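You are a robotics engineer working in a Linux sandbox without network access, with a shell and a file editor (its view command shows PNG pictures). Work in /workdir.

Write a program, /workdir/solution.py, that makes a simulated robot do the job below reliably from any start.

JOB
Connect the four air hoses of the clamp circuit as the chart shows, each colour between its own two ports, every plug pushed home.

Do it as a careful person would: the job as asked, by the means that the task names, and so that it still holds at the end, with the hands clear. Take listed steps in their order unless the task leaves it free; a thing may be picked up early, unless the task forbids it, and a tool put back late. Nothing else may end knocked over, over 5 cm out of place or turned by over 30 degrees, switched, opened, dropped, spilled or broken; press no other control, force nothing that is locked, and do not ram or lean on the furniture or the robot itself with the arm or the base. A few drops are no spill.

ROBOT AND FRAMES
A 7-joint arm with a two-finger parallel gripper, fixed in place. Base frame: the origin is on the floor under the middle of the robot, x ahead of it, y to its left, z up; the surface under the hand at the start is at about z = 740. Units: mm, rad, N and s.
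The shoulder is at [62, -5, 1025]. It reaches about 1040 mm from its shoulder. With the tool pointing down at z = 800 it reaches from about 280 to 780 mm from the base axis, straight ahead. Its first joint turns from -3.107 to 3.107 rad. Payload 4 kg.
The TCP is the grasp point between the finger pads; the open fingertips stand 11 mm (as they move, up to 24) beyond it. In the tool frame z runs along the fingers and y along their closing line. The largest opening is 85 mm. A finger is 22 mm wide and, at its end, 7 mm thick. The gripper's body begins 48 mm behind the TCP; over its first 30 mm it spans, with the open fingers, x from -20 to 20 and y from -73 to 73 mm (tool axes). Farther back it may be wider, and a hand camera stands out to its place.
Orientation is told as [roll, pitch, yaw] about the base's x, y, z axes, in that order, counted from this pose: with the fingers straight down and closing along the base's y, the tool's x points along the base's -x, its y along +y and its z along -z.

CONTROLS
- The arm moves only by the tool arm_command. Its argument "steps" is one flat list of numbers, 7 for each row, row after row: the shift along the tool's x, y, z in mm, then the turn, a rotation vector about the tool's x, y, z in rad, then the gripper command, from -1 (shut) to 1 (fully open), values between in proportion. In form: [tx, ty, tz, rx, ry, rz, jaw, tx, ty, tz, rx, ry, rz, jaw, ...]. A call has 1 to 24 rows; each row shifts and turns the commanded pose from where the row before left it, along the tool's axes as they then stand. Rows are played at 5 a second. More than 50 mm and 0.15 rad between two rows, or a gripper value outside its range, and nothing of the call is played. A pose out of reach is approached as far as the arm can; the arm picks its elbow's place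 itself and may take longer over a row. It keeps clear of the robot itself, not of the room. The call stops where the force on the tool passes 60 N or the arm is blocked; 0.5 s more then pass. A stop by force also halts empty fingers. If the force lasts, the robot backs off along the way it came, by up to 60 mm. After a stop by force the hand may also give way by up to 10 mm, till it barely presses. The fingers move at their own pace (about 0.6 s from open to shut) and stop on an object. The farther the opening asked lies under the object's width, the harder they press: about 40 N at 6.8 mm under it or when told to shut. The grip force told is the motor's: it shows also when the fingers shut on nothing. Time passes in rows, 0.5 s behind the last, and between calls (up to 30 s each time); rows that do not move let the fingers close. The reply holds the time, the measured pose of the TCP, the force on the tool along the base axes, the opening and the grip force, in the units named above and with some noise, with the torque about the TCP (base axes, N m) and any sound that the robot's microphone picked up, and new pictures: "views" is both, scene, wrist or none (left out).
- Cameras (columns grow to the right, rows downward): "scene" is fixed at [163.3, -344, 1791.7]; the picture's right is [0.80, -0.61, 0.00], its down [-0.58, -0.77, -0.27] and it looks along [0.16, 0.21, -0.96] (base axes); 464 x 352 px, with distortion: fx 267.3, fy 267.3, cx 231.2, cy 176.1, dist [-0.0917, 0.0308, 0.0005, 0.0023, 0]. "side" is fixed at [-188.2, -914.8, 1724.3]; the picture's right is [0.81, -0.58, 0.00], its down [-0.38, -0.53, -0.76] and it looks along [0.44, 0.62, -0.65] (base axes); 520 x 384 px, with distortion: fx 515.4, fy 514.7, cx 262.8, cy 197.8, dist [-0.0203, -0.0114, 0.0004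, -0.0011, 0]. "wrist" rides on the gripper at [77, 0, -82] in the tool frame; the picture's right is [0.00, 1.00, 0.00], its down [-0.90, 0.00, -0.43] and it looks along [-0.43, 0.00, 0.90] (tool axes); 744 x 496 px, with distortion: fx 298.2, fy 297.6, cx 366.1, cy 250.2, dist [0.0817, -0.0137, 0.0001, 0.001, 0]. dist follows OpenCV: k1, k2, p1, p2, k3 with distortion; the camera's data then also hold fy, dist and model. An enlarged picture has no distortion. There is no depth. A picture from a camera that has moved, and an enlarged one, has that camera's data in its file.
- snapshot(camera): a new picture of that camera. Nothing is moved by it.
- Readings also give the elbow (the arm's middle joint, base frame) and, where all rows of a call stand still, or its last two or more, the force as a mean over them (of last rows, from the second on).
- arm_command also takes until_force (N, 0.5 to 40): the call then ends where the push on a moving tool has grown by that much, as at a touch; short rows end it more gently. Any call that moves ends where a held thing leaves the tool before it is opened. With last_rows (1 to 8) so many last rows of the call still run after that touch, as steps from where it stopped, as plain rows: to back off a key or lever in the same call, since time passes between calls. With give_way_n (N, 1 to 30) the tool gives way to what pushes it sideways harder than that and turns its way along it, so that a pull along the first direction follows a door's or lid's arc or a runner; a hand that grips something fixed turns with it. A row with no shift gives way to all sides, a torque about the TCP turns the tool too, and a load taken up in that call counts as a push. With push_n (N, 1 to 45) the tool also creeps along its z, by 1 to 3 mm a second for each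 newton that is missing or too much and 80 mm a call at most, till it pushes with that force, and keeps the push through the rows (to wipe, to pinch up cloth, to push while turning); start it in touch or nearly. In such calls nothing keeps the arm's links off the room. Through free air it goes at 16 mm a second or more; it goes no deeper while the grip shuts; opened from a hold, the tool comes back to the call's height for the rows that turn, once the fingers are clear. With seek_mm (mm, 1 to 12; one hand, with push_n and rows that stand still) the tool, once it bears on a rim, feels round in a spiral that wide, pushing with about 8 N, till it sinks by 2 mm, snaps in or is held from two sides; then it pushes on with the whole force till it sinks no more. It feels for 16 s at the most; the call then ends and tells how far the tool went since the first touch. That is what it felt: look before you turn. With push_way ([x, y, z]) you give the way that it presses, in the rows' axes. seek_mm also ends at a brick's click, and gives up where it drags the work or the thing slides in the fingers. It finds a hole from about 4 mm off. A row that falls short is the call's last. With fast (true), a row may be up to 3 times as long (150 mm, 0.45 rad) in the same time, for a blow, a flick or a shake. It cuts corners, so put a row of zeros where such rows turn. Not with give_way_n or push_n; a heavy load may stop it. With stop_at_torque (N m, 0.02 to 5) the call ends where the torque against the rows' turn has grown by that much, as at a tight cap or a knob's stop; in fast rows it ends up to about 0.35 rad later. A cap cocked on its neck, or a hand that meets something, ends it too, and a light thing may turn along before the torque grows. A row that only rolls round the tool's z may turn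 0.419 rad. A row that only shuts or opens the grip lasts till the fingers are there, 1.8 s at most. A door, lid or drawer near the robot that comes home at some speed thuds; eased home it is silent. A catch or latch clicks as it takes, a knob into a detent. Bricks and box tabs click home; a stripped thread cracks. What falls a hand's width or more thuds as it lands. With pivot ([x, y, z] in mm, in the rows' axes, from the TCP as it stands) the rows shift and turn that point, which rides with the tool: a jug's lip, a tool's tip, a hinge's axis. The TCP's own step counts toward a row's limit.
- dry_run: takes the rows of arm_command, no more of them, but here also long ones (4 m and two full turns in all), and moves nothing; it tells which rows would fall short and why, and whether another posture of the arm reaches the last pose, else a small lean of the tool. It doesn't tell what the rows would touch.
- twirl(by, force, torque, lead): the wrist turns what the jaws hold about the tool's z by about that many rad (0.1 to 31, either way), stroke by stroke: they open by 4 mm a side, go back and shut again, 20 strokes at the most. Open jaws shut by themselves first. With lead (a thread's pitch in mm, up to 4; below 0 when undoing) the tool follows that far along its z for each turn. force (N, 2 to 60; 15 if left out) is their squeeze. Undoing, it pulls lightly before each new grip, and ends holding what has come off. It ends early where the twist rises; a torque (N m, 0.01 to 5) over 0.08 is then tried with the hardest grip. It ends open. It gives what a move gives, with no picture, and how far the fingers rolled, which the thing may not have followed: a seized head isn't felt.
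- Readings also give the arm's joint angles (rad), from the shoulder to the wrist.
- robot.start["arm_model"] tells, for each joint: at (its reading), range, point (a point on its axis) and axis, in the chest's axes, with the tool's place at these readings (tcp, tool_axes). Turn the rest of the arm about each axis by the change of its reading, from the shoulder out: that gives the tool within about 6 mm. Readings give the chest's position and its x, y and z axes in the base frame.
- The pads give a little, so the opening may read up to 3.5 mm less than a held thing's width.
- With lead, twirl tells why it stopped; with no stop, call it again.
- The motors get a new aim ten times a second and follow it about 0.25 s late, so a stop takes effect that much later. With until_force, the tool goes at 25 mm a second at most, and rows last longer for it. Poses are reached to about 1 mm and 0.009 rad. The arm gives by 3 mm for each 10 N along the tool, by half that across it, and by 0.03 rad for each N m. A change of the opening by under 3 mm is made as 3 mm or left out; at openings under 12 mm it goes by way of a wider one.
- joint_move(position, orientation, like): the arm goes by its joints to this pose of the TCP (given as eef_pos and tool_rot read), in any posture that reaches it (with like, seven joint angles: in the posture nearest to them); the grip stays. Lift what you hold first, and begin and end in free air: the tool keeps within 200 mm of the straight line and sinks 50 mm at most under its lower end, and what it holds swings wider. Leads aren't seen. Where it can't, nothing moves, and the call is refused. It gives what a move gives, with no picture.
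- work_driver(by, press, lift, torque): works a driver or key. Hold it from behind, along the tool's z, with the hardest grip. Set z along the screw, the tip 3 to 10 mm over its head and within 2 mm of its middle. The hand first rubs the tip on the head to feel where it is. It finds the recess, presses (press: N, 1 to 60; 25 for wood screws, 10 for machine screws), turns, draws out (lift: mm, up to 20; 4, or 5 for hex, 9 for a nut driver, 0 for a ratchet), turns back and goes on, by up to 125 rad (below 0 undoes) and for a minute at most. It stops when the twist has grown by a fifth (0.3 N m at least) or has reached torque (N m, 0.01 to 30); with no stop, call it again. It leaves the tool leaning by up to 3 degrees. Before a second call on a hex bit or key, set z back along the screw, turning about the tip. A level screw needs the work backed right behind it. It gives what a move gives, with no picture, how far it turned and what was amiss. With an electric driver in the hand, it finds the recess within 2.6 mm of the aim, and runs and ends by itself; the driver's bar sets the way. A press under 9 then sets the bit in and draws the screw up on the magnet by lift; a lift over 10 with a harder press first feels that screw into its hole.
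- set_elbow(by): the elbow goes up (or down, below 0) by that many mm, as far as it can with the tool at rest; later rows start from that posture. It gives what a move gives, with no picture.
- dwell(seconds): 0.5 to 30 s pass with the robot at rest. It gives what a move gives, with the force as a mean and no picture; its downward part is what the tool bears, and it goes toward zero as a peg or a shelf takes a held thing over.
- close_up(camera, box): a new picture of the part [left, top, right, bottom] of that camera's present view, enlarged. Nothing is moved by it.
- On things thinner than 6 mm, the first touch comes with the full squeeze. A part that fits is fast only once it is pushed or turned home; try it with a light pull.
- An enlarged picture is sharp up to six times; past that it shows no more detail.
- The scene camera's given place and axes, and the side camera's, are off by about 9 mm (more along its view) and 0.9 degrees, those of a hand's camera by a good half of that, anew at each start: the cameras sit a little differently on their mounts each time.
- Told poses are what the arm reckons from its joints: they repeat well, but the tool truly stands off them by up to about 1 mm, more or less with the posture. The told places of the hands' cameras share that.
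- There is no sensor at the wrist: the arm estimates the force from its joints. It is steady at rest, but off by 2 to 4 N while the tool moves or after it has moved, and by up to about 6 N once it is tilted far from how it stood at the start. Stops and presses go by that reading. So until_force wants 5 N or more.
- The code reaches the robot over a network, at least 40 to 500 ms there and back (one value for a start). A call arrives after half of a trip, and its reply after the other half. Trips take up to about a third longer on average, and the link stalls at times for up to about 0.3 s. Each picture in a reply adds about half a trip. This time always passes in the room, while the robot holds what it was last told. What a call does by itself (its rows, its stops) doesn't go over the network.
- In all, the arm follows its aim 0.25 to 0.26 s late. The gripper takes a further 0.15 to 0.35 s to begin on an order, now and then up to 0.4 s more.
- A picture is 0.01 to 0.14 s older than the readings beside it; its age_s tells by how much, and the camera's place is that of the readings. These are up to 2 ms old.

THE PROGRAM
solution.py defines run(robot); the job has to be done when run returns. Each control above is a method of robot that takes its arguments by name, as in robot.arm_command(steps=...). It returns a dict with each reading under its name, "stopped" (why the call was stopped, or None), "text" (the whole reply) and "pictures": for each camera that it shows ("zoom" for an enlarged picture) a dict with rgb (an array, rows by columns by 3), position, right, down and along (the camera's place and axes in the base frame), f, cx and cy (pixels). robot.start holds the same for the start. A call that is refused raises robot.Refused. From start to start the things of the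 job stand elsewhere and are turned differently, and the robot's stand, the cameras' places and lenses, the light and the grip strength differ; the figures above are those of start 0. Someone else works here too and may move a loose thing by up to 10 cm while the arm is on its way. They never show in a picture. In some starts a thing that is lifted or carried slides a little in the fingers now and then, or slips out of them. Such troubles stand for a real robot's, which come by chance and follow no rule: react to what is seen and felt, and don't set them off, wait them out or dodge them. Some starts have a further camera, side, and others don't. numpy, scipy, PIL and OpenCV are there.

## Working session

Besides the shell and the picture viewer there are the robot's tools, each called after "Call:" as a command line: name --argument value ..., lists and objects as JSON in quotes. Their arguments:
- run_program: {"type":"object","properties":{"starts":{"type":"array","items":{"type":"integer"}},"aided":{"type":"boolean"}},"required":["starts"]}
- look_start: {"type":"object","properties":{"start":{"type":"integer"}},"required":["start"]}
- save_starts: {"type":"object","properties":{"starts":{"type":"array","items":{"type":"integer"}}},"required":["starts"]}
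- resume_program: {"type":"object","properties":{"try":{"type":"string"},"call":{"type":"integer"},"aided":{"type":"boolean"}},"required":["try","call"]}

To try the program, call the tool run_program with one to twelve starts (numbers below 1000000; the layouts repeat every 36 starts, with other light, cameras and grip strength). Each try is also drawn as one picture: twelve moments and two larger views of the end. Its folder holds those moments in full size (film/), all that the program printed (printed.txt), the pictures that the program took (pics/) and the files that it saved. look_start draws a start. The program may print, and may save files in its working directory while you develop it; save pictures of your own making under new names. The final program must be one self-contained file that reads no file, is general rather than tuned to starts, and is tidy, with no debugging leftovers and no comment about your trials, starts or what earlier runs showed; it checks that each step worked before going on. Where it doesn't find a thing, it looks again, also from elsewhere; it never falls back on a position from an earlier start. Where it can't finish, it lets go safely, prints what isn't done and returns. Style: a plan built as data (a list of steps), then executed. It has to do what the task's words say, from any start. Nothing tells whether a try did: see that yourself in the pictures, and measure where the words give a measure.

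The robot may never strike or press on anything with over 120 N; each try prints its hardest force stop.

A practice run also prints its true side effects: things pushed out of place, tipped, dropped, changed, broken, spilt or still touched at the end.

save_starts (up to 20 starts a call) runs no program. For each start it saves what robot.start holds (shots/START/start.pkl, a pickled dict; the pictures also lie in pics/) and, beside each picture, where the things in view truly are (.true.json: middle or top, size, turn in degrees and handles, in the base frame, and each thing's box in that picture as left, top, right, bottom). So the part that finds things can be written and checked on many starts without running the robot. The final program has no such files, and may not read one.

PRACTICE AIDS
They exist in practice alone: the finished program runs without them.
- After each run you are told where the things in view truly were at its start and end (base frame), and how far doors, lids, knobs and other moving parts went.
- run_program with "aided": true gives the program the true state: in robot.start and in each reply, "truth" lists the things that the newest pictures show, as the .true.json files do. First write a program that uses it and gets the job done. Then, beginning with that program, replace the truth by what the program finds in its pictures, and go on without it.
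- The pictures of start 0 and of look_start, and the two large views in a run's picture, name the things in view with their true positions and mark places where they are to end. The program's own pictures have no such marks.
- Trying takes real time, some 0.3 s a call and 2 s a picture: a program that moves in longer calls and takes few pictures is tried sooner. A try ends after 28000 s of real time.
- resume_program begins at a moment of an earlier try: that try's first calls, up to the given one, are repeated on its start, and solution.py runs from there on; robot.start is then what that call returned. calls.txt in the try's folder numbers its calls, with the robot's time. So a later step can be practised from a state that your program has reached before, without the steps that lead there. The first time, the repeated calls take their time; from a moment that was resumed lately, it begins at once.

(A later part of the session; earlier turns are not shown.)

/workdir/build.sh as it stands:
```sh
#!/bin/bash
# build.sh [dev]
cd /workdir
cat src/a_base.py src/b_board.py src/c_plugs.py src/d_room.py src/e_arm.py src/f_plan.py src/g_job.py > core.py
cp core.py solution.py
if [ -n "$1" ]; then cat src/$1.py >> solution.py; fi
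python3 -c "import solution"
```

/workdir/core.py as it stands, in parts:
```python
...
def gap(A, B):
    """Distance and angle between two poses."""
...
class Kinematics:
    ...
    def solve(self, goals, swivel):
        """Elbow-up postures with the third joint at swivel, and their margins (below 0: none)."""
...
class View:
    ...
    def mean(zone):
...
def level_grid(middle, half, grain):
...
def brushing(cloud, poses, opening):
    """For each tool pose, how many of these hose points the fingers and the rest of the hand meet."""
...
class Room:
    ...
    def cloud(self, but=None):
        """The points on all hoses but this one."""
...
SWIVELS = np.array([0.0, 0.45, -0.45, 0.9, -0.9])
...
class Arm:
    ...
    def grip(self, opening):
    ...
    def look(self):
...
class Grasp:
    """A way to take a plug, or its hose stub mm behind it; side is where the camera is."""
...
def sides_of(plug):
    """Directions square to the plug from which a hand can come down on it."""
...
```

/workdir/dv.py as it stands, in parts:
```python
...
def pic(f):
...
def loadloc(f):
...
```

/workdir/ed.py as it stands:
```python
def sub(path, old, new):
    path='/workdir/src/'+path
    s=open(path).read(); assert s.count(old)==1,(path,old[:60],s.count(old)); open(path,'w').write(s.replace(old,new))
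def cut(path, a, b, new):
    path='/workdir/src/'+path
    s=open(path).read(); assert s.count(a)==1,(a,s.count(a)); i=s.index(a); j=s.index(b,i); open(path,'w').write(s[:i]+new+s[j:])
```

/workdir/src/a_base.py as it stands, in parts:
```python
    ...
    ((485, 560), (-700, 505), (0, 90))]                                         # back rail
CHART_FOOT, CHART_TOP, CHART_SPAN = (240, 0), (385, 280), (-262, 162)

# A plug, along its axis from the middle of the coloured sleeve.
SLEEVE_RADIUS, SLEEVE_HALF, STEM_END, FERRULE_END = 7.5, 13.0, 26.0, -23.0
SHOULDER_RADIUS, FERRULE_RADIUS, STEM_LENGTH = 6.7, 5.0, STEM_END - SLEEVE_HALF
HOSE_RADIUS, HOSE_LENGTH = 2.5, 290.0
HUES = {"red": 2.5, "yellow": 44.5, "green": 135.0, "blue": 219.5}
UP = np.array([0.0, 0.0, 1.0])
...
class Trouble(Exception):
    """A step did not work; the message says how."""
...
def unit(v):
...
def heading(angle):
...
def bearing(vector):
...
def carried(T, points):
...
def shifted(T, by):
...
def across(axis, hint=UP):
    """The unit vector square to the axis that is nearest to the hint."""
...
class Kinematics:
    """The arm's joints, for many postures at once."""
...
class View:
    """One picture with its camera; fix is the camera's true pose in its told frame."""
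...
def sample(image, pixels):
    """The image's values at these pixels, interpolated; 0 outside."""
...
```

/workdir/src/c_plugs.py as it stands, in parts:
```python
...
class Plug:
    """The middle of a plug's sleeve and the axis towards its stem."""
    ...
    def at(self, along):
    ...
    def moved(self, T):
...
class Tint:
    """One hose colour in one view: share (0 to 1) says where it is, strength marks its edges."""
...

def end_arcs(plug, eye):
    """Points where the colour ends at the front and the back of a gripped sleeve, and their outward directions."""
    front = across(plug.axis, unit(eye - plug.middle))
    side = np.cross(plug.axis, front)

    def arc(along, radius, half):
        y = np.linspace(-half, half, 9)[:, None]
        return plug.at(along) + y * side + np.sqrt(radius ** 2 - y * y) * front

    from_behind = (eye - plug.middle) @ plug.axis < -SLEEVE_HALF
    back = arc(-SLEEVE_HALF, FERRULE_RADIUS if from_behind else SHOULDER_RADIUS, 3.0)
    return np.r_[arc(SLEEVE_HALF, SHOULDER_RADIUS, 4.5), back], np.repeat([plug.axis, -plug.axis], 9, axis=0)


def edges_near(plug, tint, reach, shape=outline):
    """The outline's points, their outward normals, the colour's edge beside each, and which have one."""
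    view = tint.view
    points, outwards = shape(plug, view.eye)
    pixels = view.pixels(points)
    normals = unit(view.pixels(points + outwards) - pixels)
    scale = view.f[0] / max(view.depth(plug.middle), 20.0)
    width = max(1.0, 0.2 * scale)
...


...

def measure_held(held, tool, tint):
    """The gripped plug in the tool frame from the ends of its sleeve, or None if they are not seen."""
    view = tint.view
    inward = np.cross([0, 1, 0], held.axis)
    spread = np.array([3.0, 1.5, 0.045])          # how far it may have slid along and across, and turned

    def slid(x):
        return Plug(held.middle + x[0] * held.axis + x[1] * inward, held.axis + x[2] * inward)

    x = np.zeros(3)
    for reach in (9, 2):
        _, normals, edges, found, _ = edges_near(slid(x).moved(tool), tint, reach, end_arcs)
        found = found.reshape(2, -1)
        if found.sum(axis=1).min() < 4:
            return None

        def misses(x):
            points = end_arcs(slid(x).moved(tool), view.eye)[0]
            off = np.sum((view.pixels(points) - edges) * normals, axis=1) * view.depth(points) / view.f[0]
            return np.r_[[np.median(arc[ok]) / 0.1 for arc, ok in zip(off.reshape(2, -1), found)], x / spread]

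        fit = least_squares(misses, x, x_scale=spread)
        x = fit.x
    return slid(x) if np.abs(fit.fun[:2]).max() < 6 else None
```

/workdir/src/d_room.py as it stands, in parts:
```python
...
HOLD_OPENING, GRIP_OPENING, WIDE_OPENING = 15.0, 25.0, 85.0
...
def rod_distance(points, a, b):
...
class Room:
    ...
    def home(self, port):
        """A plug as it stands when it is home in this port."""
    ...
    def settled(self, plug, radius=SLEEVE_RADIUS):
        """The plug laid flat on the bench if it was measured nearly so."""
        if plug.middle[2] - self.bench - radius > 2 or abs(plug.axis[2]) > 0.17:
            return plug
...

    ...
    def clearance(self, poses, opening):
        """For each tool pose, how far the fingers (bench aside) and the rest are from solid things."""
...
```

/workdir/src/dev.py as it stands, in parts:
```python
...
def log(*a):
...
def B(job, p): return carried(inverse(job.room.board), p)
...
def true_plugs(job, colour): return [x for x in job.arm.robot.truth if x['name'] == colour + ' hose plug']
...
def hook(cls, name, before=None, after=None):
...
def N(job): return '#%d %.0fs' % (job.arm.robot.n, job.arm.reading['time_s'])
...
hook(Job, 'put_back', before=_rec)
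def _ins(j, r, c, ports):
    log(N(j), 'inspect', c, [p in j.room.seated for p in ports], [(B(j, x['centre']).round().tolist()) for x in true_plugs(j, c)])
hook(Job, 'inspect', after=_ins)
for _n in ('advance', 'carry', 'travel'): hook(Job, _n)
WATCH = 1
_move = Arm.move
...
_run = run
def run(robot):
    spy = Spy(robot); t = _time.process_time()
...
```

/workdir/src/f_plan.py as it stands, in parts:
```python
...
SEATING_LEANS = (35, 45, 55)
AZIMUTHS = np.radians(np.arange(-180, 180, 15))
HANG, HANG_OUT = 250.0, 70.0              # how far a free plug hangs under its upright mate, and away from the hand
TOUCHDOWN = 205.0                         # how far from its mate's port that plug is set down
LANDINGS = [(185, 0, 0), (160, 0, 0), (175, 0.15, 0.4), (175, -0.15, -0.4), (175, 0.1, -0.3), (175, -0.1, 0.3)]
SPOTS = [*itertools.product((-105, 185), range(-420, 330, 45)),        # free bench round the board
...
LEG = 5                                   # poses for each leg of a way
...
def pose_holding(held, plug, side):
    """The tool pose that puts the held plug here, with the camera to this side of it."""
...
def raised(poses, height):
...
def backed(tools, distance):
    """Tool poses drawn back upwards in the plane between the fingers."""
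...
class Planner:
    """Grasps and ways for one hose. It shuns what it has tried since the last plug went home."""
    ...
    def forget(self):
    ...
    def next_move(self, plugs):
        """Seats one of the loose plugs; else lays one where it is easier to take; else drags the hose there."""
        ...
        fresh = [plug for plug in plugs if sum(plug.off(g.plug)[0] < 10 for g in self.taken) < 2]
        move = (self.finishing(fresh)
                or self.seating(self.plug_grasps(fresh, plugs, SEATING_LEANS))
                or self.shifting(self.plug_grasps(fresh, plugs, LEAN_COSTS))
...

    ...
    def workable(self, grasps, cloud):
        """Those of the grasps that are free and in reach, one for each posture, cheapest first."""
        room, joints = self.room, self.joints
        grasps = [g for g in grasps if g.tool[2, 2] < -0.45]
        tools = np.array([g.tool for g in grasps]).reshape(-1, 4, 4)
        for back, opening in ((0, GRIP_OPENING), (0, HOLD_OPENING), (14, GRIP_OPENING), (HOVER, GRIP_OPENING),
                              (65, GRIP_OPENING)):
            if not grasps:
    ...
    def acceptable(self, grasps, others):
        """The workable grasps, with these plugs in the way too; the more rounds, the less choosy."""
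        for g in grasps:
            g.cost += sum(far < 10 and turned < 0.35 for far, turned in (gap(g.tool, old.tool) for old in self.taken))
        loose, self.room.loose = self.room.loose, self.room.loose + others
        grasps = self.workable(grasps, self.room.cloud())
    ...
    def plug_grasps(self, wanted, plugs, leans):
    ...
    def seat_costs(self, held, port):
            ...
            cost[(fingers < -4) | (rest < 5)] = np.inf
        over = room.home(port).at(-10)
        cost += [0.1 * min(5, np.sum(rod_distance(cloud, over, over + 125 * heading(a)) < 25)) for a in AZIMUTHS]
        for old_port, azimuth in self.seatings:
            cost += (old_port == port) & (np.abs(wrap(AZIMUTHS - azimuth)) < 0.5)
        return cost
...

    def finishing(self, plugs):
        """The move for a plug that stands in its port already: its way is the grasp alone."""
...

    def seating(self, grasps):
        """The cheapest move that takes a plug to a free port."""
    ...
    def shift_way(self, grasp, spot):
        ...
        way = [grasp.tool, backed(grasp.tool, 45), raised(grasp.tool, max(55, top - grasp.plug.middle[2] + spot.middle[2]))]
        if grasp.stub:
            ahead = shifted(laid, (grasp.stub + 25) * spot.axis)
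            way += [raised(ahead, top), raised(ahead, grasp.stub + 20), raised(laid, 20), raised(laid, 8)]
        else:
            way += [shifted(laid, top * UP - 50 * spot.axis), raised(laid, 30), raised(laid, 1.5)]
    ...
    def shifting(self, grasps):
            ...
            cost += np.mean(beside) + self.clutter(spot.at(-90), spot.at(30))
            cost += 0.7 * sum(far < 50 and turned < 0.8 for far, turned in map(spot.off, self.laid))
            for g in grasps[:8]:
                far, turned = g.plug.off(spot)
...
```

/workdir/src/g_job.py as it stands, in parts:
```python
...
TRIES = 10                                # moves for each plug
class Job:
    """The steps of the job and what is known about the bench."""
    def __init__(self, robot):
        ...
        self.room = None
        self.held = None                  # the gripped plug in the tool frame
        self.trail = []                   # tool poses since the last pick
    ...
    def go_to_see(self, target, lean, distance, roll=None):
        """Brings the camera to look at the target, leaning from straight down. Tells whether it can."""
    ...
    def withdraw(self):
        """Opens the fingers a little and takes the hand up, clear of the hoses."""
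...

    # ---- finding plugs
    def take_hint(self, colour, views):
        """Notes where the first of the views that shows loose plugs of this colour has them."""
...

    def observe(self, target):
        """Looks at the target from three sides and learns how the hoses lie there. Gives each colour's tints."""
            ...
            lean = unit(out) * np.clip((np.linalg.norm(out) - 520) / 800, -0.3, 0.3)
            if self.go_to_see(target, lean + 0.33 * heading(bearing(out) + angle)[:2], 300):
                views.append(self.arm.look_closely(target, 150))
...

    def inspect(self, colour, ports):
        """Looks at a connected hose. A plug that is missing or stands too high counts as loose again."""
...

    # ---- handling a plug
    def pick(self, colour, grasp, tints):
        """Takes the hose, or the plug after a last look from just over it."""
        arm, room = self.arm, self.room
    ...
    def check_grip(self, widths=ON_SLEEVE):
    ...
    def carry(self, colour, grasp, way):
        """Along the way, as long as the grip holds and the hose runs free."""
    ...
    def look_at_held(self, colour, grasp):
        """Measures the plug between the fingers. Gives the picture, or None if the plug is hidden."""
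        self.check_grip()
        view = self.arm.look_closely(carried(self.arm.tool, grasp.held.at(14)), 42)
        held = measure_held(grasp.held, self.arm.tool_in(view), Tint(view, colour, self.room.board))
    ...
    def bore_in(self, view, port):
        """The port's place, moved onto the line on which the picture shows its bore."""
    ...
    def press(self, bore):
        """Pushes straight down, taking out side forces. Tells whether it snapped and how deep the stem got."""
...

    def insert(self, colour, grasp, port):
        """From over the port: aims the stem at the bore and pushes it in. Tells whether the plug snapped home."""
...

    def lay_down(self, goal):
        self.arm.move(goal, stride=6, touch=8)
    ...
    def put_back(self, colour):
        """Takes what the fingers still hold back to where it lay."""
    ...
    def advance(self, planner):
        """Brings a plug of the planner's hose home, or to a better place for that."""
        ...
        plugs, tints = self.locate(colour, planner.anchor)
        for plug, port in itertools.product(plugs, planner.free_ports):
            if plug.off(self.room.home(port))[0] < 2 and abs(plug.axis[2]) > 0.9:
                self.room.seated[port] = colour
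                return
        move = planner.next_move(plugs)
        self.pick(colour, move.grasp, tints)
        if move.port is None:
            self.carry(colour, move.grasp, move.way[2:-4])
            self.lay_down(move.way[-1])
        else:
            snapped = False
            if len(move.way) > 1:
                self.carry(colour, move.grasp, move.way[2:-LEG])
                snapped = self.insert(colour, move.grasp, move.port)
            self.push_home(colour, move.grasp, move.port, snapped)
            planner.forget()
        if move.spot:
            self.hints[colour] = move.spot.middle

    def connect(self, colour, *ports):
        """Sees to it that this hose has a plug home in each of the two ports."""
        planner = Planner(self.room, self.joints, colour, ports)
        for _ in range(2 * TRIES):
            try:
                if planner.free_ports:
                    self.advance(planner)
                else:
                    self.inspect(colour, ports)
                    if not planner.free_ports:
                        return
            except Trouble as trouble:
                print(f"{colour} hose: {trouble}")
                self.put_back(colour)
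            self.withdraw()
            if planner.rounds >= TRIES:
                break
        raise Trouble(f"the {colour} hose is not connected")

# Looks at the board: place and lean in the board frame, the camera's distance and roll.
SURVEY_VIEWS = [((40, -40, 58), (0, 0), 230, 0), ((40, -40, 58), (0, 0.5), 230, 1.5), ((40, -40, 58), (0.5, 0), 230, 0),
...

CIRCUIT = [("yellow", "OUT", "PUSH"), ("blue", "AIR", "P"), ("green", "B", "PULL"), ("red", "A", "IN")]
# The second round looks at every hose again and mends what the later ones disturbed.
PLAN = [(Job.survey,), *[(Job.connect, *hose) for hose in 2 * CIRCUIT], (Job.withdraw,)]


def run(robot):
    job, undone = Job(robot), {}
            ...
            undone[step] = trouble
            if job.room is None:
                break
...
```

View /workdir/v/a.png

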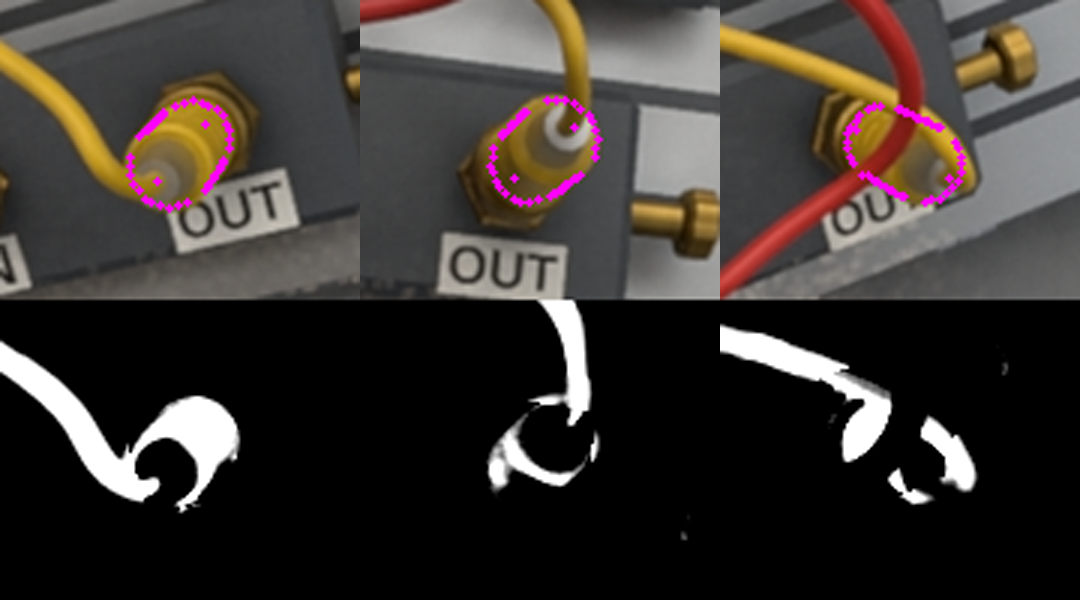

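```bash
cd /workdir && cp -r src src_v2 && python3 - <<'E'
from ed import *
# constants
sub('a_base.py','''SHOULDER_RADIUS, FERRULE_RADIUS, STEM_LENGTH = 6.7, 5.0, STEM_END - SLEEVE_HALF
HOSE_RADIUS, HOSE_LENGTH = 2.5, 290.0''','''SHOULDER_RADIUS, FERRULE_RADIUS, NECK_RADIUS = 6.7, 5.0, 3.6
STEM_RADIUS, STEM_LENGTH = 3.0, STEM_END - SLEEVE_HALF
HOSE_RADIUS, HOSE_LENGTH = 2.0, 290.0''')
sub('a_base.py','''CHART_FOOT, CHART_TOP, CHART_SPAN = (240, 0), (385, 280), (-262, 162)
''','''CHART_FOOT, CHART_TOP, CHART_SPAN = (240, 0), (385, 280), (-262, 162)
# The lines of the chart's legend, in the order of work, and where the colour swatch of each is.
LEGEND = {("OUT", "PUSH"): (253, 122, 26), ("AIR", "P"): (267, 122, 53),
          ("B", "PULL"): (253, -72, 26), ("A", "IN"): (267, -72, 53)}
''')
cut('c_plugs.py','def end_arcs(','def edges_near(','''def end_arcs(plug, eye):
    """Three arcs where the colour ends (at the stem, before and behind the ferrule) and their outward directions."""
    front = across(plug.axis, unit(eye - plug.middle))
    side = np.cross(plug.axis, front)
    height = (eye - plug.middle) @ plug.axis
    points = []
    for along, outer, inner, y in ((SLEEVE_HALF, SHOULDER_RADIUS, STEM_RADIUS, [-5, -4.2, -2, -1, 0, 1, 2, 4.2, 5]),
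                                   (-SLEEVE_HALF, SHOULDER_RADIUS, FERRULE_RADIUS, np.linspace(-4, 4, 9)),
                                   (FERRULE_END, NECK_RADIUS, HOSE_RADIUS, np.linspace(-0.8, 0.8, 9))):
        y = np.array(y)[:, None]
        near = np.sqrt(outer ** 2 - y * y)
        if (height - along) * along > 0:
            near = np.where(np.abs(y) < inner, np.sqrt(np.abs(inner ** 2 - y * y)), -near)
        points.append(plug.at(along) + y * side + near * front)
    return np.concatenate(points), np.repeat([plug.axis, -plug.axis, plug.axis], 9, axis=0)


''')
s=open('src/c_plugs.py').read(); i=s.index('def measure_held(')
open('src/c_plugs.py','w').write(s[:i]+'''def measure_held(held, tool, tint):
    """The gripped plug in the tool frame from the ends of its sleeve, or None if they are not seen."""
    view = tint.view
    inward = np.cross([0, 1, 0], held.axis)
    spread = np.array([3.0, 1.5, 0.12])           # how far it may have slid along and across, and turned

    def slid(x):
        return Plug(held.middle + x[0] * held.axis + x[1] * inward, held.axis + x[2] * inward)

    def misses(x, normals, edges, found):
        points = end_arcs(slid(x).moved(tool), view.eye)[0]
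        off = np.sum((view.pixels(points) - edges) * normals, axis=1) * view.depth(points) / view.f[0]
        return np.r_[off[found] / 0.15, x / spread]

    x = np.zeros(3)
    for reach, arcs in ((9, 2), (2.5, 3), (1.5, 3)):
        _, normals, edges, found, _ = edges_near(slid(x).moved(tool), tint, reach, end_arcs)
        found.reshape(3, -1)[arcs:] = False
        if found.reshape(3, -1)[:2].sum(axis=1).min() < 4:
            return None
        x = least_squares(misses, x, x_scale=spread, loss="soft_l1", args=(normals, edges, found)).x
    return slid(x)


def height_over(home, tints):
    """How far a plug stands above its home, from the top of its sleeve; None if no view shows it there."""
    heights, shown = [], False
    for tint in tints:
        view, guess = tint.view, Plug(home.at(-3), home.axis)
        shown |= sample(tint.share, view.pixels(home.at(np.linspace(-6, 6, 7)))).mean() > 0.6
        points, _, edges, found, _ = (part[9:18] for part in edges_near(guess, tint, 5, end_arcs))
        if found.sum() > 4 and unit(view.eye - home.middle)[2] < 0.87:
            pixels = view.pixels(points)
            up = view.pixels(points + UP) - pixels
            heights.append(3 + np.median((np.sum((edges - pixels) * up, axis=1) / np.sum(up * up, axis=1))[found]))
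    return np.median(heights or [0.0]) if shown else None


def read_legend(view, board):
    """The colour of each line of the chart's legend, or None if the view does not show all four clearly."""
    slope = np.subtract(CHART_TOP, CHART_FOOT)
    plane = np.array([[0, 1, 0], unit([slope[0], 0, slope[1]])])
    patch, slips = (level_grid(np.zeros(3), half, 3.0)[..., :2].reshape(-1, 2) for half in (3, 21))
    places = np.array(list(LEGEND.values()))[:, None, None] + (slips[:, None] + patch * [4, 1]) @ plane
    pixels = view.pixels(carried(board, places))
    shares = {colour: sample(Tint(view, colour, board).share, pixels).mean(axis=-1) for colour in HUES}
    score, colours = max((np.min([shares[colour][line] for line, colour in enumerate(colours)], axis=0).max(), colours)
                         for colours in itertools.permutations(HUES))
    return dict(zip(LEGEND, colours)) if score > 0.6 else None
''')
sub('d_room.py','abs(plug.axis[2]) > 0.17','abs(plug.axis[2]) > 0.09')
# planner
sub('f_plan.py','HANG, HANG_OUT = 250.0, 70.0 ','HANG, HANG_OUT = 250.0, 55.0 ')
sub('f_plan.py','LANDINGS = [(185, 0, 0), (160, 0, 0), (175, 0.15, 0.4), (175, -0.15, -0.4), (175, 0.1, -0.3), (175, -0.1, 0.3)]',
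 '''# How that plug may come to lie: distance from the port, bearing and heading off the planned ones.
LANDINGS = [(175, 0, 0), (150, 0, 0.3), (150, 0, -0.3), (170, 0.1, 0.65), (170, -0.1, -0.65)]''')
sub('f_plan.py','''        move = (self.finishing(fresh)
                or self.seating(''','''        move = (self.seating(''')
sub('f_plan.py','''        over = room.home(port).at(-10)
        cost += [0.1 * min(5, np.sum(rod_distance(cloud, over, over + 125 * heading(a)) < 25)) for a in AZIMUTHS]
''','''        over = room.home(port).at(-10)
        in_sight = np.concatenate([cloud, *[room.home(other).at(np.linspace(-25, 0, 6)) for other in room.seated]])
        cost += [0.1 * min(7, np.sum(rod_distance(in_sight, over, over + 125 * heading(a)) < 25)) for a in AZIMUTHS]
''')
cut('f_plan.py','    def finishing(','    def seating(','''    def finishing(self, port, height):
        """A grasp on the plug that stands in this port, so far above its home."""
        self.rounds += 1
        del self.room.seated[port]
        grasps = self.plug_grasps([Plug(self.room.home(port).at(-np.clip(height, 3, 7)), -UP)], [], SEATING_LEANS)
        self.room.seated[port] = self.colour
        if not grasps:
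            raise Trouble(f"its plug in {port} cannot be taken")
        self.taken.append(grasps[0])
        return grasps[0]

''')
sub('f_plan.py','''            cost += 0.7 * sum(far < 50 and turned < 0.8 for far, turned in map(spot.off, self.laid))
''','''            cost += sum(far < 50 and turned < 0.8 for far, turned in map(spot.off, [grasps[0].plug, *self.laid]))
''')
# job
sub('g_job.py','''        self.held = None                  # the gripped''','''        self.colours = None               # a hose's two ports -> its colour
        self.held = None                  # the gripped''')
sub('g_job.py','''    # ---- finding plugs
''','''    def read_chart(self):
        """Learns from the chart's legend which colour goes between which ports."""
        board = self.room.board
        middle = carried(board, np.mean(list(LEGEND.values()), axis=0))
        for lean, distance in itertools.product(((0.4, 0), (0.4, 0.4), (0.4, -0.4)), (330, 420)):
            if self.go_to_see(middle, board[:2, :2] @ lean, distance, bearing(board[:3, 0])):
                self.colours = read_legend(self.arm.look(), board)
                if self.colours:
                    return
        raise Trouble("the chart could not be read")

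    # ---- finding plugs
''')
sub('g_job.py','def observe(self, target):','def observe(self, target, slant=0.33):')
sub('g_job.py','lean + 0.33 * heading','lean + slant * heading')
cut('g_job.py','    def inspect(self','    # ---- handling a plug','''    def inspect(self, planner):
        """Tells whether both plugs of a hose are home. One that stands too high is pushed again."""
        room, colour = self.room, planner.colour
        tints = self.observe(np.mean([room.home(port).middle for port in planner.ports], axis=0), slant=0.95)[colour]
        if not tints:
            raise Trouble("its ports cannot be looked at")
        for port in planner.ports:
            height = height_over(room.home(port), tints)
            if height is None:
                self.hints[colour] = room.home(port).middle
                del room.seated[port]
                raise Trouble(f"its plug is not in {port}")
            if height > 2.8:
                grasp = planner.finishing(port, height)
                self.pick(colour, grasp)
                self.push_home(colour, grasp, port, False)
                return False
        return True

''')
sub('g_job.py','''    def pick(self, colour, grasp, tints):
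        """Takes the hose, or the plug after a last look from just over it."""''','''    def pick(self, colour, grasp, tints=()):
        """Takes the hose or the plug; a plug that was found in these tints gets a last look from just over it."""''')
sub('g_job.py','''        if grasp.stub:
            goal = backed(grasp.tool, -2)
        else:
''','''        goal = backed(grasp.tool, -1.5 if grasp.stub else 0)
        if tints and not grasp.stub:
''')
sub('g_job.py','grasp.held.at(14)), 42)','grasp.held.at(9)), 42)')
cut('g_job.py','    def insert(self','    def lay_down(','''    def stem_pose(self, grasp, place, side):
        """The tool pose with the held plug's stem ending here, and the plug as upright as there is room for."""
        for share in (1.0, 0.6, 0.3, 0.0):
            axis = share * self.held.axis + (1 - share) * grasp.held.axis
            tool = pose_holding(Plug(self.held.at(STEM_END), axis), Plug(place, -UP), side)
            if self.room.clearance(raised(tool, -20)[None], HOLD_OPENING)[1][0] > 4:
                break
        return tool

    def insert(self, colour, grasp, port):
        """From over the port: aims the stem at the bore and pushes it in. Tells whether the plug snapped home."""
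        arm, side, bore = self.arm, -self.arm.tool[:3, 2], self.room.ports[port]
        towards = unit(side * [1, 1, 0])
        self.look_at_held(colour, grasp)
        for further, aside in ((0, 0), (0, 0), (2.5, 0), (-2.5, 0), (5, 0), (-5, 0), (0, 2), (0, -2)):
            arm.move(self.stem_pose(grasp, bore + 7 * UP, side), stride=12, touch=10)
            bore = self.bore_in(self.look_at_held(colour, grasp), port)
            aim = bore + further * towards + aside * np.cross(UP, towards) + 3 * UP
            for _ in range(3):
                if np.linalg.norm(carried(arm.tool, self.held.at(STEM_END)) - aim) > 0.8:
                    arm.move(self.stem_pose(grasp, aim, side))
            snapped, depth = self.press(bore)
            self.check_grip()
            if snapped:
                return True
            if depth > 4 and self.look_at_held(colour, grasp) is not None:
                sleeve = self.held.moved(arm.tool).at(SLEEVE_HALF) - bore
                if np.linalg.norm(sleeve[:2]) < 3.5 and sleeve[2] < STEM_LENGTH - 3:
                    return False
            arm.move(raised(arm.tool, max(0, depth) + 4), stride=12)
        raise Trouble("the stem did not find the bore")

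    def push_home(self, colour, grasp, port, snapped):
        """With the stem in the bore: takes a new grip and pushes till the plug is home, then lets go."""
        arm, room, side = self.arm, self.room, -self.arm.tool[:3, 2]
        home, self.trail = room.home(port), []
        room.seated[port] = colour
        for _ in range(3):
            if snapped:
                break
            seen = self.look_at_held(colour, grasp)
            short = carried(arm.tool, self.held.middle)[2] - home.middle[2] if seen else 5.0
            if short < 1.3:
                break
            arm.grip(GRIP_OPENING)
            arm.move(raised(pose_holding(grasp.held, home, side), min(short, 7)))
            arm.grip(0)
            self.held = grasp.held
            self.check_grip()
            snapped, _ = self.press(room.ports[port])
        arm.grip(GRIP_OPENING)
        arm.move(shifted(arm.tool, 45 * side), stride=12)

''')
cut('g_job.py','        for plug, port in itertools.product(plugs, planner.free_ports):','# Looks at the board','''        for plug, port in itertools.product(plugs, planner.free_ports):
            if plug.off(self.room.home(port))[0] < 10 and abs(plug.axis[2]) > 0.9:
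                self.room.seated[port] = colour
                return
        move = planner.next_move(plugs)
        self.pick(colour, move.grasp, tints)
        if move.port is None:
            self.carry(colour, move.grasp, move.way[2:-4])
            self.lay_down(move.way[-1])
        else:
            self.carry(colour, move.grasp, move.way[2:-LEG])
            self.push_home(colour, move.grasp, move.port, self.insert(colour, move.grasp, move.port))
            planner.forget()
        if move.spot:
            self.hints[colour] = move.spot.middle

    def connect(self, *ports):
        """Sees to it that the hose for these two ports has a plug home in each."""
        colour = self.colours[ports]
        planner = Planner(self.room, self.joints, colour, ports)
        for _ in range(2 * TRIES):
            try:
                if planner.free_ports:
                    self.advance(planner)
                elif self.inspect(planner):
                    return
            except Trouble as trouble:
                print(f"{colour} hose: {trouble}")
                self.put_back(colour)
            self.withdraw()
            if planner.rounds >= TRIES:
                break
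        raise Trouble(f"the {colour} hose is not connected")


''')
cut('g_job.py','CIRCUIT = [','def run(robot)','''# The second round looks at every hose again and mends what the later ones disturbed.
PLAN = [(Job.survey,), (Job.read_chart,), *[(Job.connect, *ports) for ports in 2 * [*LEGEND]], (Job.withdraw,)]


''')
sub('g_job.py','            if job.room is None:','            if job.colours is None:')
# dev
sub('dev.py','WATCH = 1','WATCH = 0')
cut('dev.py','def _ins(','for _n in','''def _ins(j, r, p):
    log(N(j), 'inspect', p.colour, r, [(B(j, x['centre']).round().tolist()) for x in true_plugs(j, p.colour)])
hook(Job, 'inspect', after=_ins)
hook(Job, 'read_chart', after=lambda j, r: log(N(j), 'chart', list(j.colours.values())))
_ho = height_over
def height_over(home, tints):
    r = _ho(home, tints); log('  height', r, [_ho(home, [t]) for t in tints] and np.array([_ho(home, [t]) for t in tints], float), np.array([np.degrees(np.arccos(unit(t.view.eye - home.middle)[2])) for t in tints]).round()); return r
''')
E
./build.sh dev && cat > t20.py <<'E'
from dv import *
import sys
d=loadloc(sorted(glob.glob('runs/018_start1/loc*.pkl'))[-1]); room=d['room']; st=pickle.load(open('shots/1/start.pkl','rb')); J=Kinematics(st)
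C={'yellow':('OUT','PUSH'),'blue':('AIR','P'),'green':('B','PULL'),'red':('A','IN')}
for c,ps in C.items():
    for p in ps: room.seated[p]=c
for c,ps in C.items():
    for p in ps:
        pl=Planner(room,J,c,ps)
        for k in range(4):
            try:
                g=pl.finishing(p,3); print(p,k,round(g.cost,2),np.degrees(bearing(room.board[:3,:3].T@g.side)).round()); break
            except Trouble as e: print(p,e)
# legend in the fixed cameras
for run in ['018_start1','018_start6','018_start14','018_start18']:
    b=loadloc(sorted(glob.glob(f'runs/{run}/loc*.pkl'))[0])['room'].board
    print(read_legend(View(pic(f'runs/{run}/pics/000_scene.png')),b))
E
python3 t20.py
```

```text
OUT 0 0.24 -135.0
PUSH its plug in PUSH cannot be taken
PUSH its plug in PUSH cannot be taken
PUSH its plug in PUSH cannot be taken
PUSH its plug in PUSH cannot be taken
AIR its plug in AIR cannot be taken
AIR 1 2.02 -165.0
P 0 0.56 -165.0
B its plug in B cannot be taken
B its plug in B cannot be taken
B its plug in B cannot be taken
B its plug in B cannot be taken
PULL its plug in PULL cannot be taken
PULL 1 2.29 -120.0
A its plug in A cannot be taken
A its plug in A cannot be taken
A its plug in A cannot be taken
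A its plug in A cannot be taken
IN its plug in IN cannot be taken
IN its plug in IN cannot be taken
IN its plug in IN cannot be taken
IN its plug in IN cannot be taken
None
{('OUT', 'PUSH'): 'yellow', ('AIR', 'P'): 'blue', ('B', 'PULL'): 'green', ('A', 'IN'): 'red'}
{('OUT', 'PUSH'): 'yellow', ('AIR', 'P'): 'blue', ('B', 'PULL'): 'green', ('A', 'IN'): 'red'}
None
```

```bash
cd /workdir && cat > t21.py <<'E'
exec(open('t20.py').read().split('for c,ps in C.items():\n    for p in ps:\n        pl')[0])
np.set_printoptions(precision=0)
for p in ('PUSH','B','IN'):
    c=room.seated.pop(p)
    plug=Plug(room.home(p).at(-3),-UP)
    for lean,bite in ((35,7),(35,10),(45,7)):
        gs=[Grasp(plug,lean,bite,s) for s in sides_of(plug)]; T=np.array([g.tool for g in gs])
        f,r=room.clearance(T,25.); f2,r2=room.clearance(backed(T,32),25.)
        m=np.max([J.solve(T,s)[1] for s in SWIVELS],axis=0)
        pi,br=brushing(room.cloud(),T,25.)
        print(p,lean,bite,'\n f',f,'\n r',np.minimum(r,r2),'\n m',m*10,'\n p',pi,'\n b',br)
    room.seated[p]=c
E
python3 t21.py
```

```text
PUSH 35 7 
 f [7. 6. 4. 3. 4. 6. 7. 6. 4. 3. 4. 6. 7. 6. 4. 3. 4. 6. 7. 6. 4. 3. 4. 6.] 
 r [-3.  7.  9.  9.  6. -4. -2.  8. 10. 10. 15.  6. 11. 21. 28. 37. 34. 20. 17. 27. 27. 15.  7. -3.] 
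 m [  8.   8.   6.   5.   4.   6.   7.   8.   9.   9.   8.   5.   2. -10. -10. -10. -10. -10. -10. -10.   3.   6.   9.   8.] 
 p [33 33 21 21 26 35 45 34 31 34 18 13 24 24 30 29 24 17 16 16 15 13 12 26] 
 b [53 23 26 49 77 55 34 21 44 21 30 21  0  0  0  0  0 15  7  0 12 33 44 57]
PUSH 35 10 
 f [4. 3. 2. 2. 2. 3. 4. 3. 2. 2. 2. 3. 4. 3. 2. 2. 2. 3. 4. 3. 2. 2. 2. 3.] 
 r [-0.  8. 10. 10.  7. -2. -2.  8.  8.  8. 17.  7.  9. 20. 27. 34. 33. 20. 19. 29. 25. 14.  8. -3.] 
 m [  8.   8.   6.   5.   4.   6.   7.   8.   9.   9.   8.   6.   2. -10. -10. -10. -10. -10. -10. -10.   3.   6.   9.   8.] 
 p [33 28 24 22 33 41 49 39 33 33 25 15 22 27 32 36 34 30 29 20 17 14 13 30] 
 b [60 23 28 54 78 51 38 33 51 22 30 22  4  0  0  0  3 17  1  0 16 40 48 53]
PUSH 45 7 
 f [5. 4. 3. 3. 3. 4. 5. 4. 3. 3. 3. 4. 5. 4. 3. 3. 3. 4. 5. 4. 3. 3. 3. 4.] 
 r [-4.  1. -5. -3. -0. -3. -2. -2. -2. -3.  7. -2. 10. 21. 30. 29. 30. 18. 10. 17. 24. 17.  8. -3.] 
 m [  9.   7.   5.   4.   4.   4.   6.   7.   8.   9.   8.   4. -10. -10. -10. -10. -10. -10. -10. -10. -10.   4.   8.   9.] 
 p [38 37 21 20 31 39 39 34 32 32 20 14 24 23 25 32 27 19 15 15 16 13 12 28] 
 b [93 38 30 70 81 75 43 22 38 41 41 26  0  0  0  0  0 17 39 26  5 39 71 91]
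B 35 7 
 f [7. 6. 5. 4. 5. 6. 6. 6. 5. 4. 5. 6. 6. 6. 4. 4. 4. 6. 7. 6. 4. 4. 4. 6.] 
 r [ 7.  2.  7. 12.  6.  2. -6.  1.  2.  8.  5.  1. -6.  2.  6. 13. 11.  7. 15. 21.  7. 15.  5.  4.] 
 m [  7.   6.   5.   4.   5.   5.   6.   8.   9.   9.   8.   5.   3.   0. -10. -10. -10. -10.   0.   3.   6.   8.   9.   9.] 
 p [ 7  3  2  1  0  5  6 17 28 29 23 17 22 28 23 13 12 14 16 13 13  8  6  7] 
 b [45 51 34 54 72 60 64 54 83 68 54 46 35 14  1  0  9 37 40 34 43 22 59 71]
B 35 10 
 f [4. 3. 2. 3. 2. 3. 4. 3. 2. 3. 2. 3. 4. 3. 2. 3. 2. 3. 4. 3. 2. 3. 2. 3.] 
 r [ 4.  3.  8. 11.  3. -1. -3.  3.  3.  8.  5.  2. -3. -1.  3. 11.  9.  8. 17. 20.  8. 17.  6.  2.] 
 m [  7.   6.   5.   4.   5.   5.   6.   8.   9.   9.   8.   6.   3.   0. -10. -10. -10. -10.   1.   3.   6.   8.   9.   9.] 
 p [ 7  3  4  2  2  6 13 21 33 30 22 17 21 26 25 18 18 15 18 17 15 11  6  7] 
 b [ 49  60  49  69  75  65  68  60 102  79  57  50  41  19  12   1  13  37  40  31  42  24  59  71]
B 45 7 
 f [5. 4. 3. 3. 3. 4. 4. 4. 3. 3. 3. 4. 4. 4. 3. 3. 3. 4. 5. 4. 3. 3. 3. 4.] 
 r [10. -0. -5.  6.  7. -1. -7. -5. -1.  3. -1. -5. -7. -1.  7. 16. 10. -1.  7. 12. -0. -3.  1. -2.] 
 m [  7.   5.   4.   3.   3.   4.   5.   7.   8.   9.   7.   4.  -1. -10. -10. -10. -10. -10. -10.  -0.   4.   7.   9.   8.] 
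 p [ 7  3  1  2  0  3  6 11 18 25 25 15 19 29 23 10 10 15 18 13 13  8  6  7] 
 b [ 51  19  27  36  50  61  72  63 104  46  52  37  24  14   6   0   8  32  51  55  79  61  88  71]
IN 35 7 
 f [ 1.  2.  4.  4.  4.  2.  1. -0. -1. -1. -1. -0.  0.  2.  3.  4.  4.  2.  1. -0. -1. -1. -1. -0.] 
 r [-3.  0.  6. 14. 14. 12. 11.  9.  8.  6.  4.  3.  3.  4.  4.  6.  6.  0. -3.  3.  4.  5.  6.  3.] 
 m [7. 5. 4. 3. 3. 3. 4. 5. 7. 9. 9. 8. 6. 4. 2. 1. 1. 1. 2. 4. 5. 8. 9. 8.] 
 p [12 14 13 11  8 13 13 15 14 18 22 23 14 20 16 11  8 16 13 15 14 16 18 16] 
 b [ 16  12   0   0   0   0   0   0   6  13  56  80  43  41  55  92 102  98  91  61  53  49  46  32]
IN 35 10 
 f [ 1.  2.  2.  3.  2.  2.  1. -0. -1. -1. -1. -0.  0.  2.  2.  3.  2.  2.  1. -0. -1. -1. -1. -0.] 
 r [-0. -3.  4. 11. 11. 10.  9.  7.  5.  4.  2.  2.  2.  2.  4.  5.  4. -3. -0.  2.  2.  2.  3.  5.] 
 m [7. 5. 4. 3. 3. 3. 4. 5. 7. 9. 9. 8. 6. 4. 3. 1. 1. 1. 2. 4. 6. 8. 9. 9.] 
 p [14 15 19 18 14 17 15 16 16 19 24 24 15 23 22 17 10 20 17 17 16 17 21 18] 
 b [ 17  13   0   0   0   0   0   0   6  17  61  79  41  41  57  99 104 102 105  63  56  56  49  37]
IN 45 7 
 f [ 1.  2.  3.  3.  3.  2.  1. -0. -1. -1. -1. -0.  1.  2.  3.  3.  3.  2.  1. -0. -1. -1. -1. -0.] 
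 r [-4. -1.  7. 17. 18. 17. 16. 14. 13.  8.  1. -2.  7.  7.  7.  8.  7. -1. -4. -2. -0.  3. -0. -2.] 
 m [  7.   5.   3.   2.   1.   2.   3.   5.   7.   8.   9.   7.   4.   2.  -1. -10. -10. -10.  -3.   1.   4.   6.   8.   9.] 
 p [13 14 13 11  7 13 13 14 14 16 21 22 14 18 17 12  7 14 12 15 14 15 18 17] 
 b [ 16   7   0   0   0   0   0   0  13  23  46 105  87  73  88  82 108 111  88  64  47  40  32  18]
```

```bash
cd /workdir && python3 - <<'E'
from ed import *
cut('f_plan.py','    def finishing(','    def seating(','''    def finishing(self, port, height):
        """A grasp on the plug that stands in this port, so far above its home."""
        self.rounds += 1
        room, cloud = self.room, self.room.cloud()
        plug = Plug(room.home(port).at(-np.clip(height, 3, 7)), -UP)
        del room.seated[port]
        grasps = self.workable([Grasp(plug, lean, 7, heading(a)) for lean in SEATING_LEANS for a in AZIMUTHS],
                               cloud[rod_distance(cloud, plug.at(-25), plug.at(20)) > 13])
        room.seated[port] = self.colour
        if not grasps:
            raise Trouble(f"its plug in {port} cannot be taken")
        self.taken.append(grasps[0])
        return grasps[0]

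''')
sub('f_plan.py','''        for g in grasps:
            g.cost += sum(far < 10 and turned < 0.35 for far, turned in (gap(g.tool, old.tool) for old in self.taken))
        loose,''','''        loose,''')
sub('f_plan.py','''        grasps = [g for g in grasps if g.tool[2, 2] < -0.45]
''','''        grasps = [g for g in grasps if g.tool[2, 2] < -0.45]
        for g in grasps:
            g.cost += sum(far < 10 and turned < 0.35 for far, turned in (gap(g.tool, old.tool) for old in self.taken))
''')
E
./build.sh dev && python3 t20.py | head -9
```

```text
OUT 0 0.24 -135.0
PUSH 0 3.21 -90.0
AIR 0 0.32 105.0
P 0 0.23 -135.0
B 0 2.72 -135.0
PULL 0 0.26 -135.0
A 0 0.53 75.0
IN its plug in IN cannot be taken
IN its plug in IN cannot be taken
```

Call:
run_program --starts '[0,2,12,19]' --aided true

```text
start 0: the program ran to its end; ended at 1242 s after 461 calls; force stops 0; side effects: none; picture: runs/019_start0/film.png
truly, at the start (base frame, mm): blue air hose middle [669.0, -470.0, 743.0]; blue hose plug middle [587.0, -402.0, 747.0], turned 123.0 degrees; blue hose plug middle [661.0, -364.0, 747.0], turned 114.0 degrees; red air hose middle [301.0, 282.0, 743.0]; red hose plug middle [312.0, 176.0, 747.0], turned 126.0 degrees; red hose plug middle [385.0, 217.0, 747.0], turned 120.0 degrees; yellow air hose middle [414.0, -473.0, 743.0]; yellow hose plug middle [441.0, -370.0, 747.0], turned 53.0 degrees; yellow hose plug middle [507.0, -422.0, 747.0], turned 40.0 degrees; green air hose middle [501.0, 257.0, 743.0]; green hose plug middle [442.0, 168.0, 747.0], turned 69.0 degrees; green hose plug middle [525.0, 154.0, 747.0], turned 60.0 degrees
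truly, at the end (base frame, mm): blue air hose middle [370.0, 42.0, 858.0]; blue hose plug middle [400.0, 70.0, 810.0], turned 76.0 degrees; blue hose plug middle [388.0, -50.0, 810.0], turned 61.0 degrees; red air hose middle [400.0, -97.0, 819.0]; red hose plug middle [452.0, -24.0, 810.0], turned 75.0 degrees; red hose plug middle [388.0, -160.0, 810.0], turned 118.0 degrees; yellow air hose middle [447.0, -193.0, 818.0]; yellow hose plug middle [388.0, -215.0, 810.0], turned -121.0 degrees; yellow hose plug middle [472.0, -150.0, 811.0], turned 16.0 degrees; green air hose middle [441.0, -165.0, 850.0]; green hose plug middle [452.0, -76.0, 810.0], turned -14.0 degrees; green hose plug middle [472.0, -245.0, 810.0], turned 166.0 degrees
All four hoses are connected.

start 2: the program ran to its end; ended at 1498 s after 659 calls; force stops 0; side effects: none; picture: runs/019_start2/film.png
truly, at the start (base frame, mm): blue air hose middle [636.0, -312.0, 743.0]; blue hose plug middle [584.0, -219.0, 747.0], turned 101.0 degrees; blue hose plug middle [668.0, -210.0, 747.0], turned 93.0 degrees; red air hose middle [345.0, 336.0, 743.0]; red hose plug middle [302.0, 238.0, 747.0], turned 97.0 degrees; red hose plug middle [386.0, 238.0, 747.0], turned 90.0 degrees; yellow air hose middle [398.0, -452.0, 743.0]; yellow hose plug middle [325.0, -373.0, 747.0], turned 111.0 degrees; yellow hose plug middle [404.0, -345.0, 747.0], turned 98.0 degrees; green air hose middle [464.0, 342.0, 743.0]; green hose plug middle [470.0, 236.0, 747.0], turned 107.0 degrees; green hose plug middle [545.0, 273.0, 747.0], turned 136.0 degrees
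truly, at the end (base frame, mm): blue air hose middle [411.0, 82.0, 839.0]; blue hose plug middle [450.0, 120.0, 810.0], turned 91.0 degrees; blue hose plug middle [438.0, 0.0, 810.0], turned 107.0 degrees; red air hose middle [472.0, -39.0, 842.0]; red hose plug middle [438.0, -110.0, 810.0], turned 74.0 degrees; red hose plug middle [502.0, 26.0, 810.0], turned 67.0 degrees; yellow air hose middle [474.0, -157.0, 824.0]; yellow hose plug middle [522.0, -100.0, 810.0], turned -107.0 degrees; yellow hose plug middle [438.0, -165.0, 811.0], turned 59.0 degrees; green air hose middle [512.0, -96.0, 831.0]; green hose plug middle [522.0, -195.0, 810.0], turned -165.0 degrees; green hose plug middle [502.0, -26.0, 810.0], turned 121.0 degrees
red hose: the stem did not find the bore
All four hoses are connected.

start 12: the program ran to its end; ended at 2395 s after 982 calls; force stops 0; side effects: none; picture: runs/019_start12/film.png
truly, at the start (base frame, mm): blue air hose middle [380.0, -414.0, 743.0]; blue hose plug middle [360.0, -309.0, 747.0], turned 81.0 degrees; blue hose plug middle [442.0, -328.0, 747.0], turned 68.0 degrees; red air hose middle [309.0, 306.0, 743.0]; red hose plug middle [250.0, 217.0, 747.0], turned 87.0 degrees; red hose plug middle [333.0, 202.0, 747.0], turned 80.0 degrees; yellow air hose middle [372.0, -412.0, 745.0]; yellow hose plug middle [319.0, -321.0, 747.0], turned -159.0 degrees; yellow hose plug middle [405.0, -307.0, 747.0], turned 168.0 degrees; green air hose middle [614.0, 281.0, 743.0]; green hose plug middle [522.0, 229.0, 747.0], turned 43.0 degrees; green hose plug middle [588.0, 178.0, 747.0], turned 72.0 degrees
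truly, at the end (base frame, mm): blue air hose middle [423.0, 71.0, 863.0]; blue hose plug middle [400.0, 120.0, 810.0], turned 93.0 degrees; blue hose plug middle [388.0, 0.0, 810.0], turned -16.0 degrees; red air hose middle [432.0, -12.0, 863.0]; red hose plug middle [389.0, -109.0, 811.0], turned 93.0 degrees; red hose plug middle [452.0, 26.0, 810.0], turned -135.0 degrees; yellow air hose middle [429.0, -177.0, 840.0]; yellow hose plug middle [472.0, -100.0, 810.0], turned -14.0 degrees; yellow hose plug middle [388.0, -165.0, 810.0], turned -134.0 degrees; green air hose middle [453.0, -94.0, 856.0]; green hose plug middle [452.0, -26.0, 810.0], turned -136.0 degrees; green hose plug middle [472.0, -195.0, 810.0], turned 1.0 degrees
yellow hose: the plug is not seen where it was
blue hose: it is not between the fingers as it should be
blue hose: its plug is not in P
blue hose: it caught on something
green hose: it lies where it cannot be taken
green hose: it caught on something
red hose: its plug is not in A
red hose: it caught on something
red hose: it caught on something
red hose: it caught on something
All four hoses are connected.

start 19: the program ran to its end; ended at 1698 s after 754 calls; force stops 0; side effects: none; picture: runs/019_start19/film.png
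truly, at the start (base frame, mm): blue air hose middle [658.0, -534.0, 743.0]; blue hose plug middle [620.0, -434.0, 747.0], turned 93.0 degrees; blue hose plug middle [704.0, -438.0, 747.0], turned 84.0 degrees; red air hose middle [447.0, 210.0, 743.0]; red hose plug middle [385.0, 125.0, 747.0], turned 82.0 degrees; red hose plug middle [466.0, 104.0, 747.0], turned 126.0 degrees; yellow air hose middle [482.0, -527.0, 743.0]; yellow hose plug middle [463.0, -422.0, 747.0], turned 78.0 degrees; yellow hose plug middle [545.0, -441.0, 747.0], turned 65.0 degrees; green air hose middle [535.0, 269.0, 743.0]; green hose plug middle [493.0, 171.0, 747.0], turned 74.0 degrees; green hose plug middle [577.0, 171.0, 747.0], turned 110.0 degrees
truly, at the end (base frame, mm): blue air hose middle [414.0, -65.0, 871.0]; blue hose plug middle [450.0, 20.0, 810.0], turned -46.0 degrees; blue hose plug middle [438.0, -100.0, 810.0], turned -120.0 degrees; red air hose middle [484.0, -143.0, 848.0]; red hose plug middle [438.0, -210.0, 810.0], turned 1.0 degrees; red hose plug middle [502.0, -74.0, 810.0], turned 88.0 degrees; yellow air hose middle [476.0, -251.0, 817.0]; yellow hose plug middle [438.0, -265.0, 810.0], turned -150.0 degrees; yellow hose plug middle [522.0, -200.0, 810.0], turned 1.0 degrees; green air hose middle [472.0, -199.0, 853.0]; green hose plug middle [502.0, -126.0, 810.0], turned 119.0 degrees; green hose plug middle [522.0, -295.0, 810.0], turned 136.0 degrees
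blue hose: the fingers met something on the way down
blue hose: the fingers met something on the way down
blue hose: it is not between the fingers as it should be
blue hose: it is not between the fingers as it should be
blue hose: it is not between the fingers as it should be
blue hose: it is not between the fingers as it should be
blue hose: it is not between the fingers as it should be
blue hose: it is not between the fingers as it should be
blue hose: the fingers met something on the way down
green hose: the plug is not seen where it was
All four hoses are connected.
```

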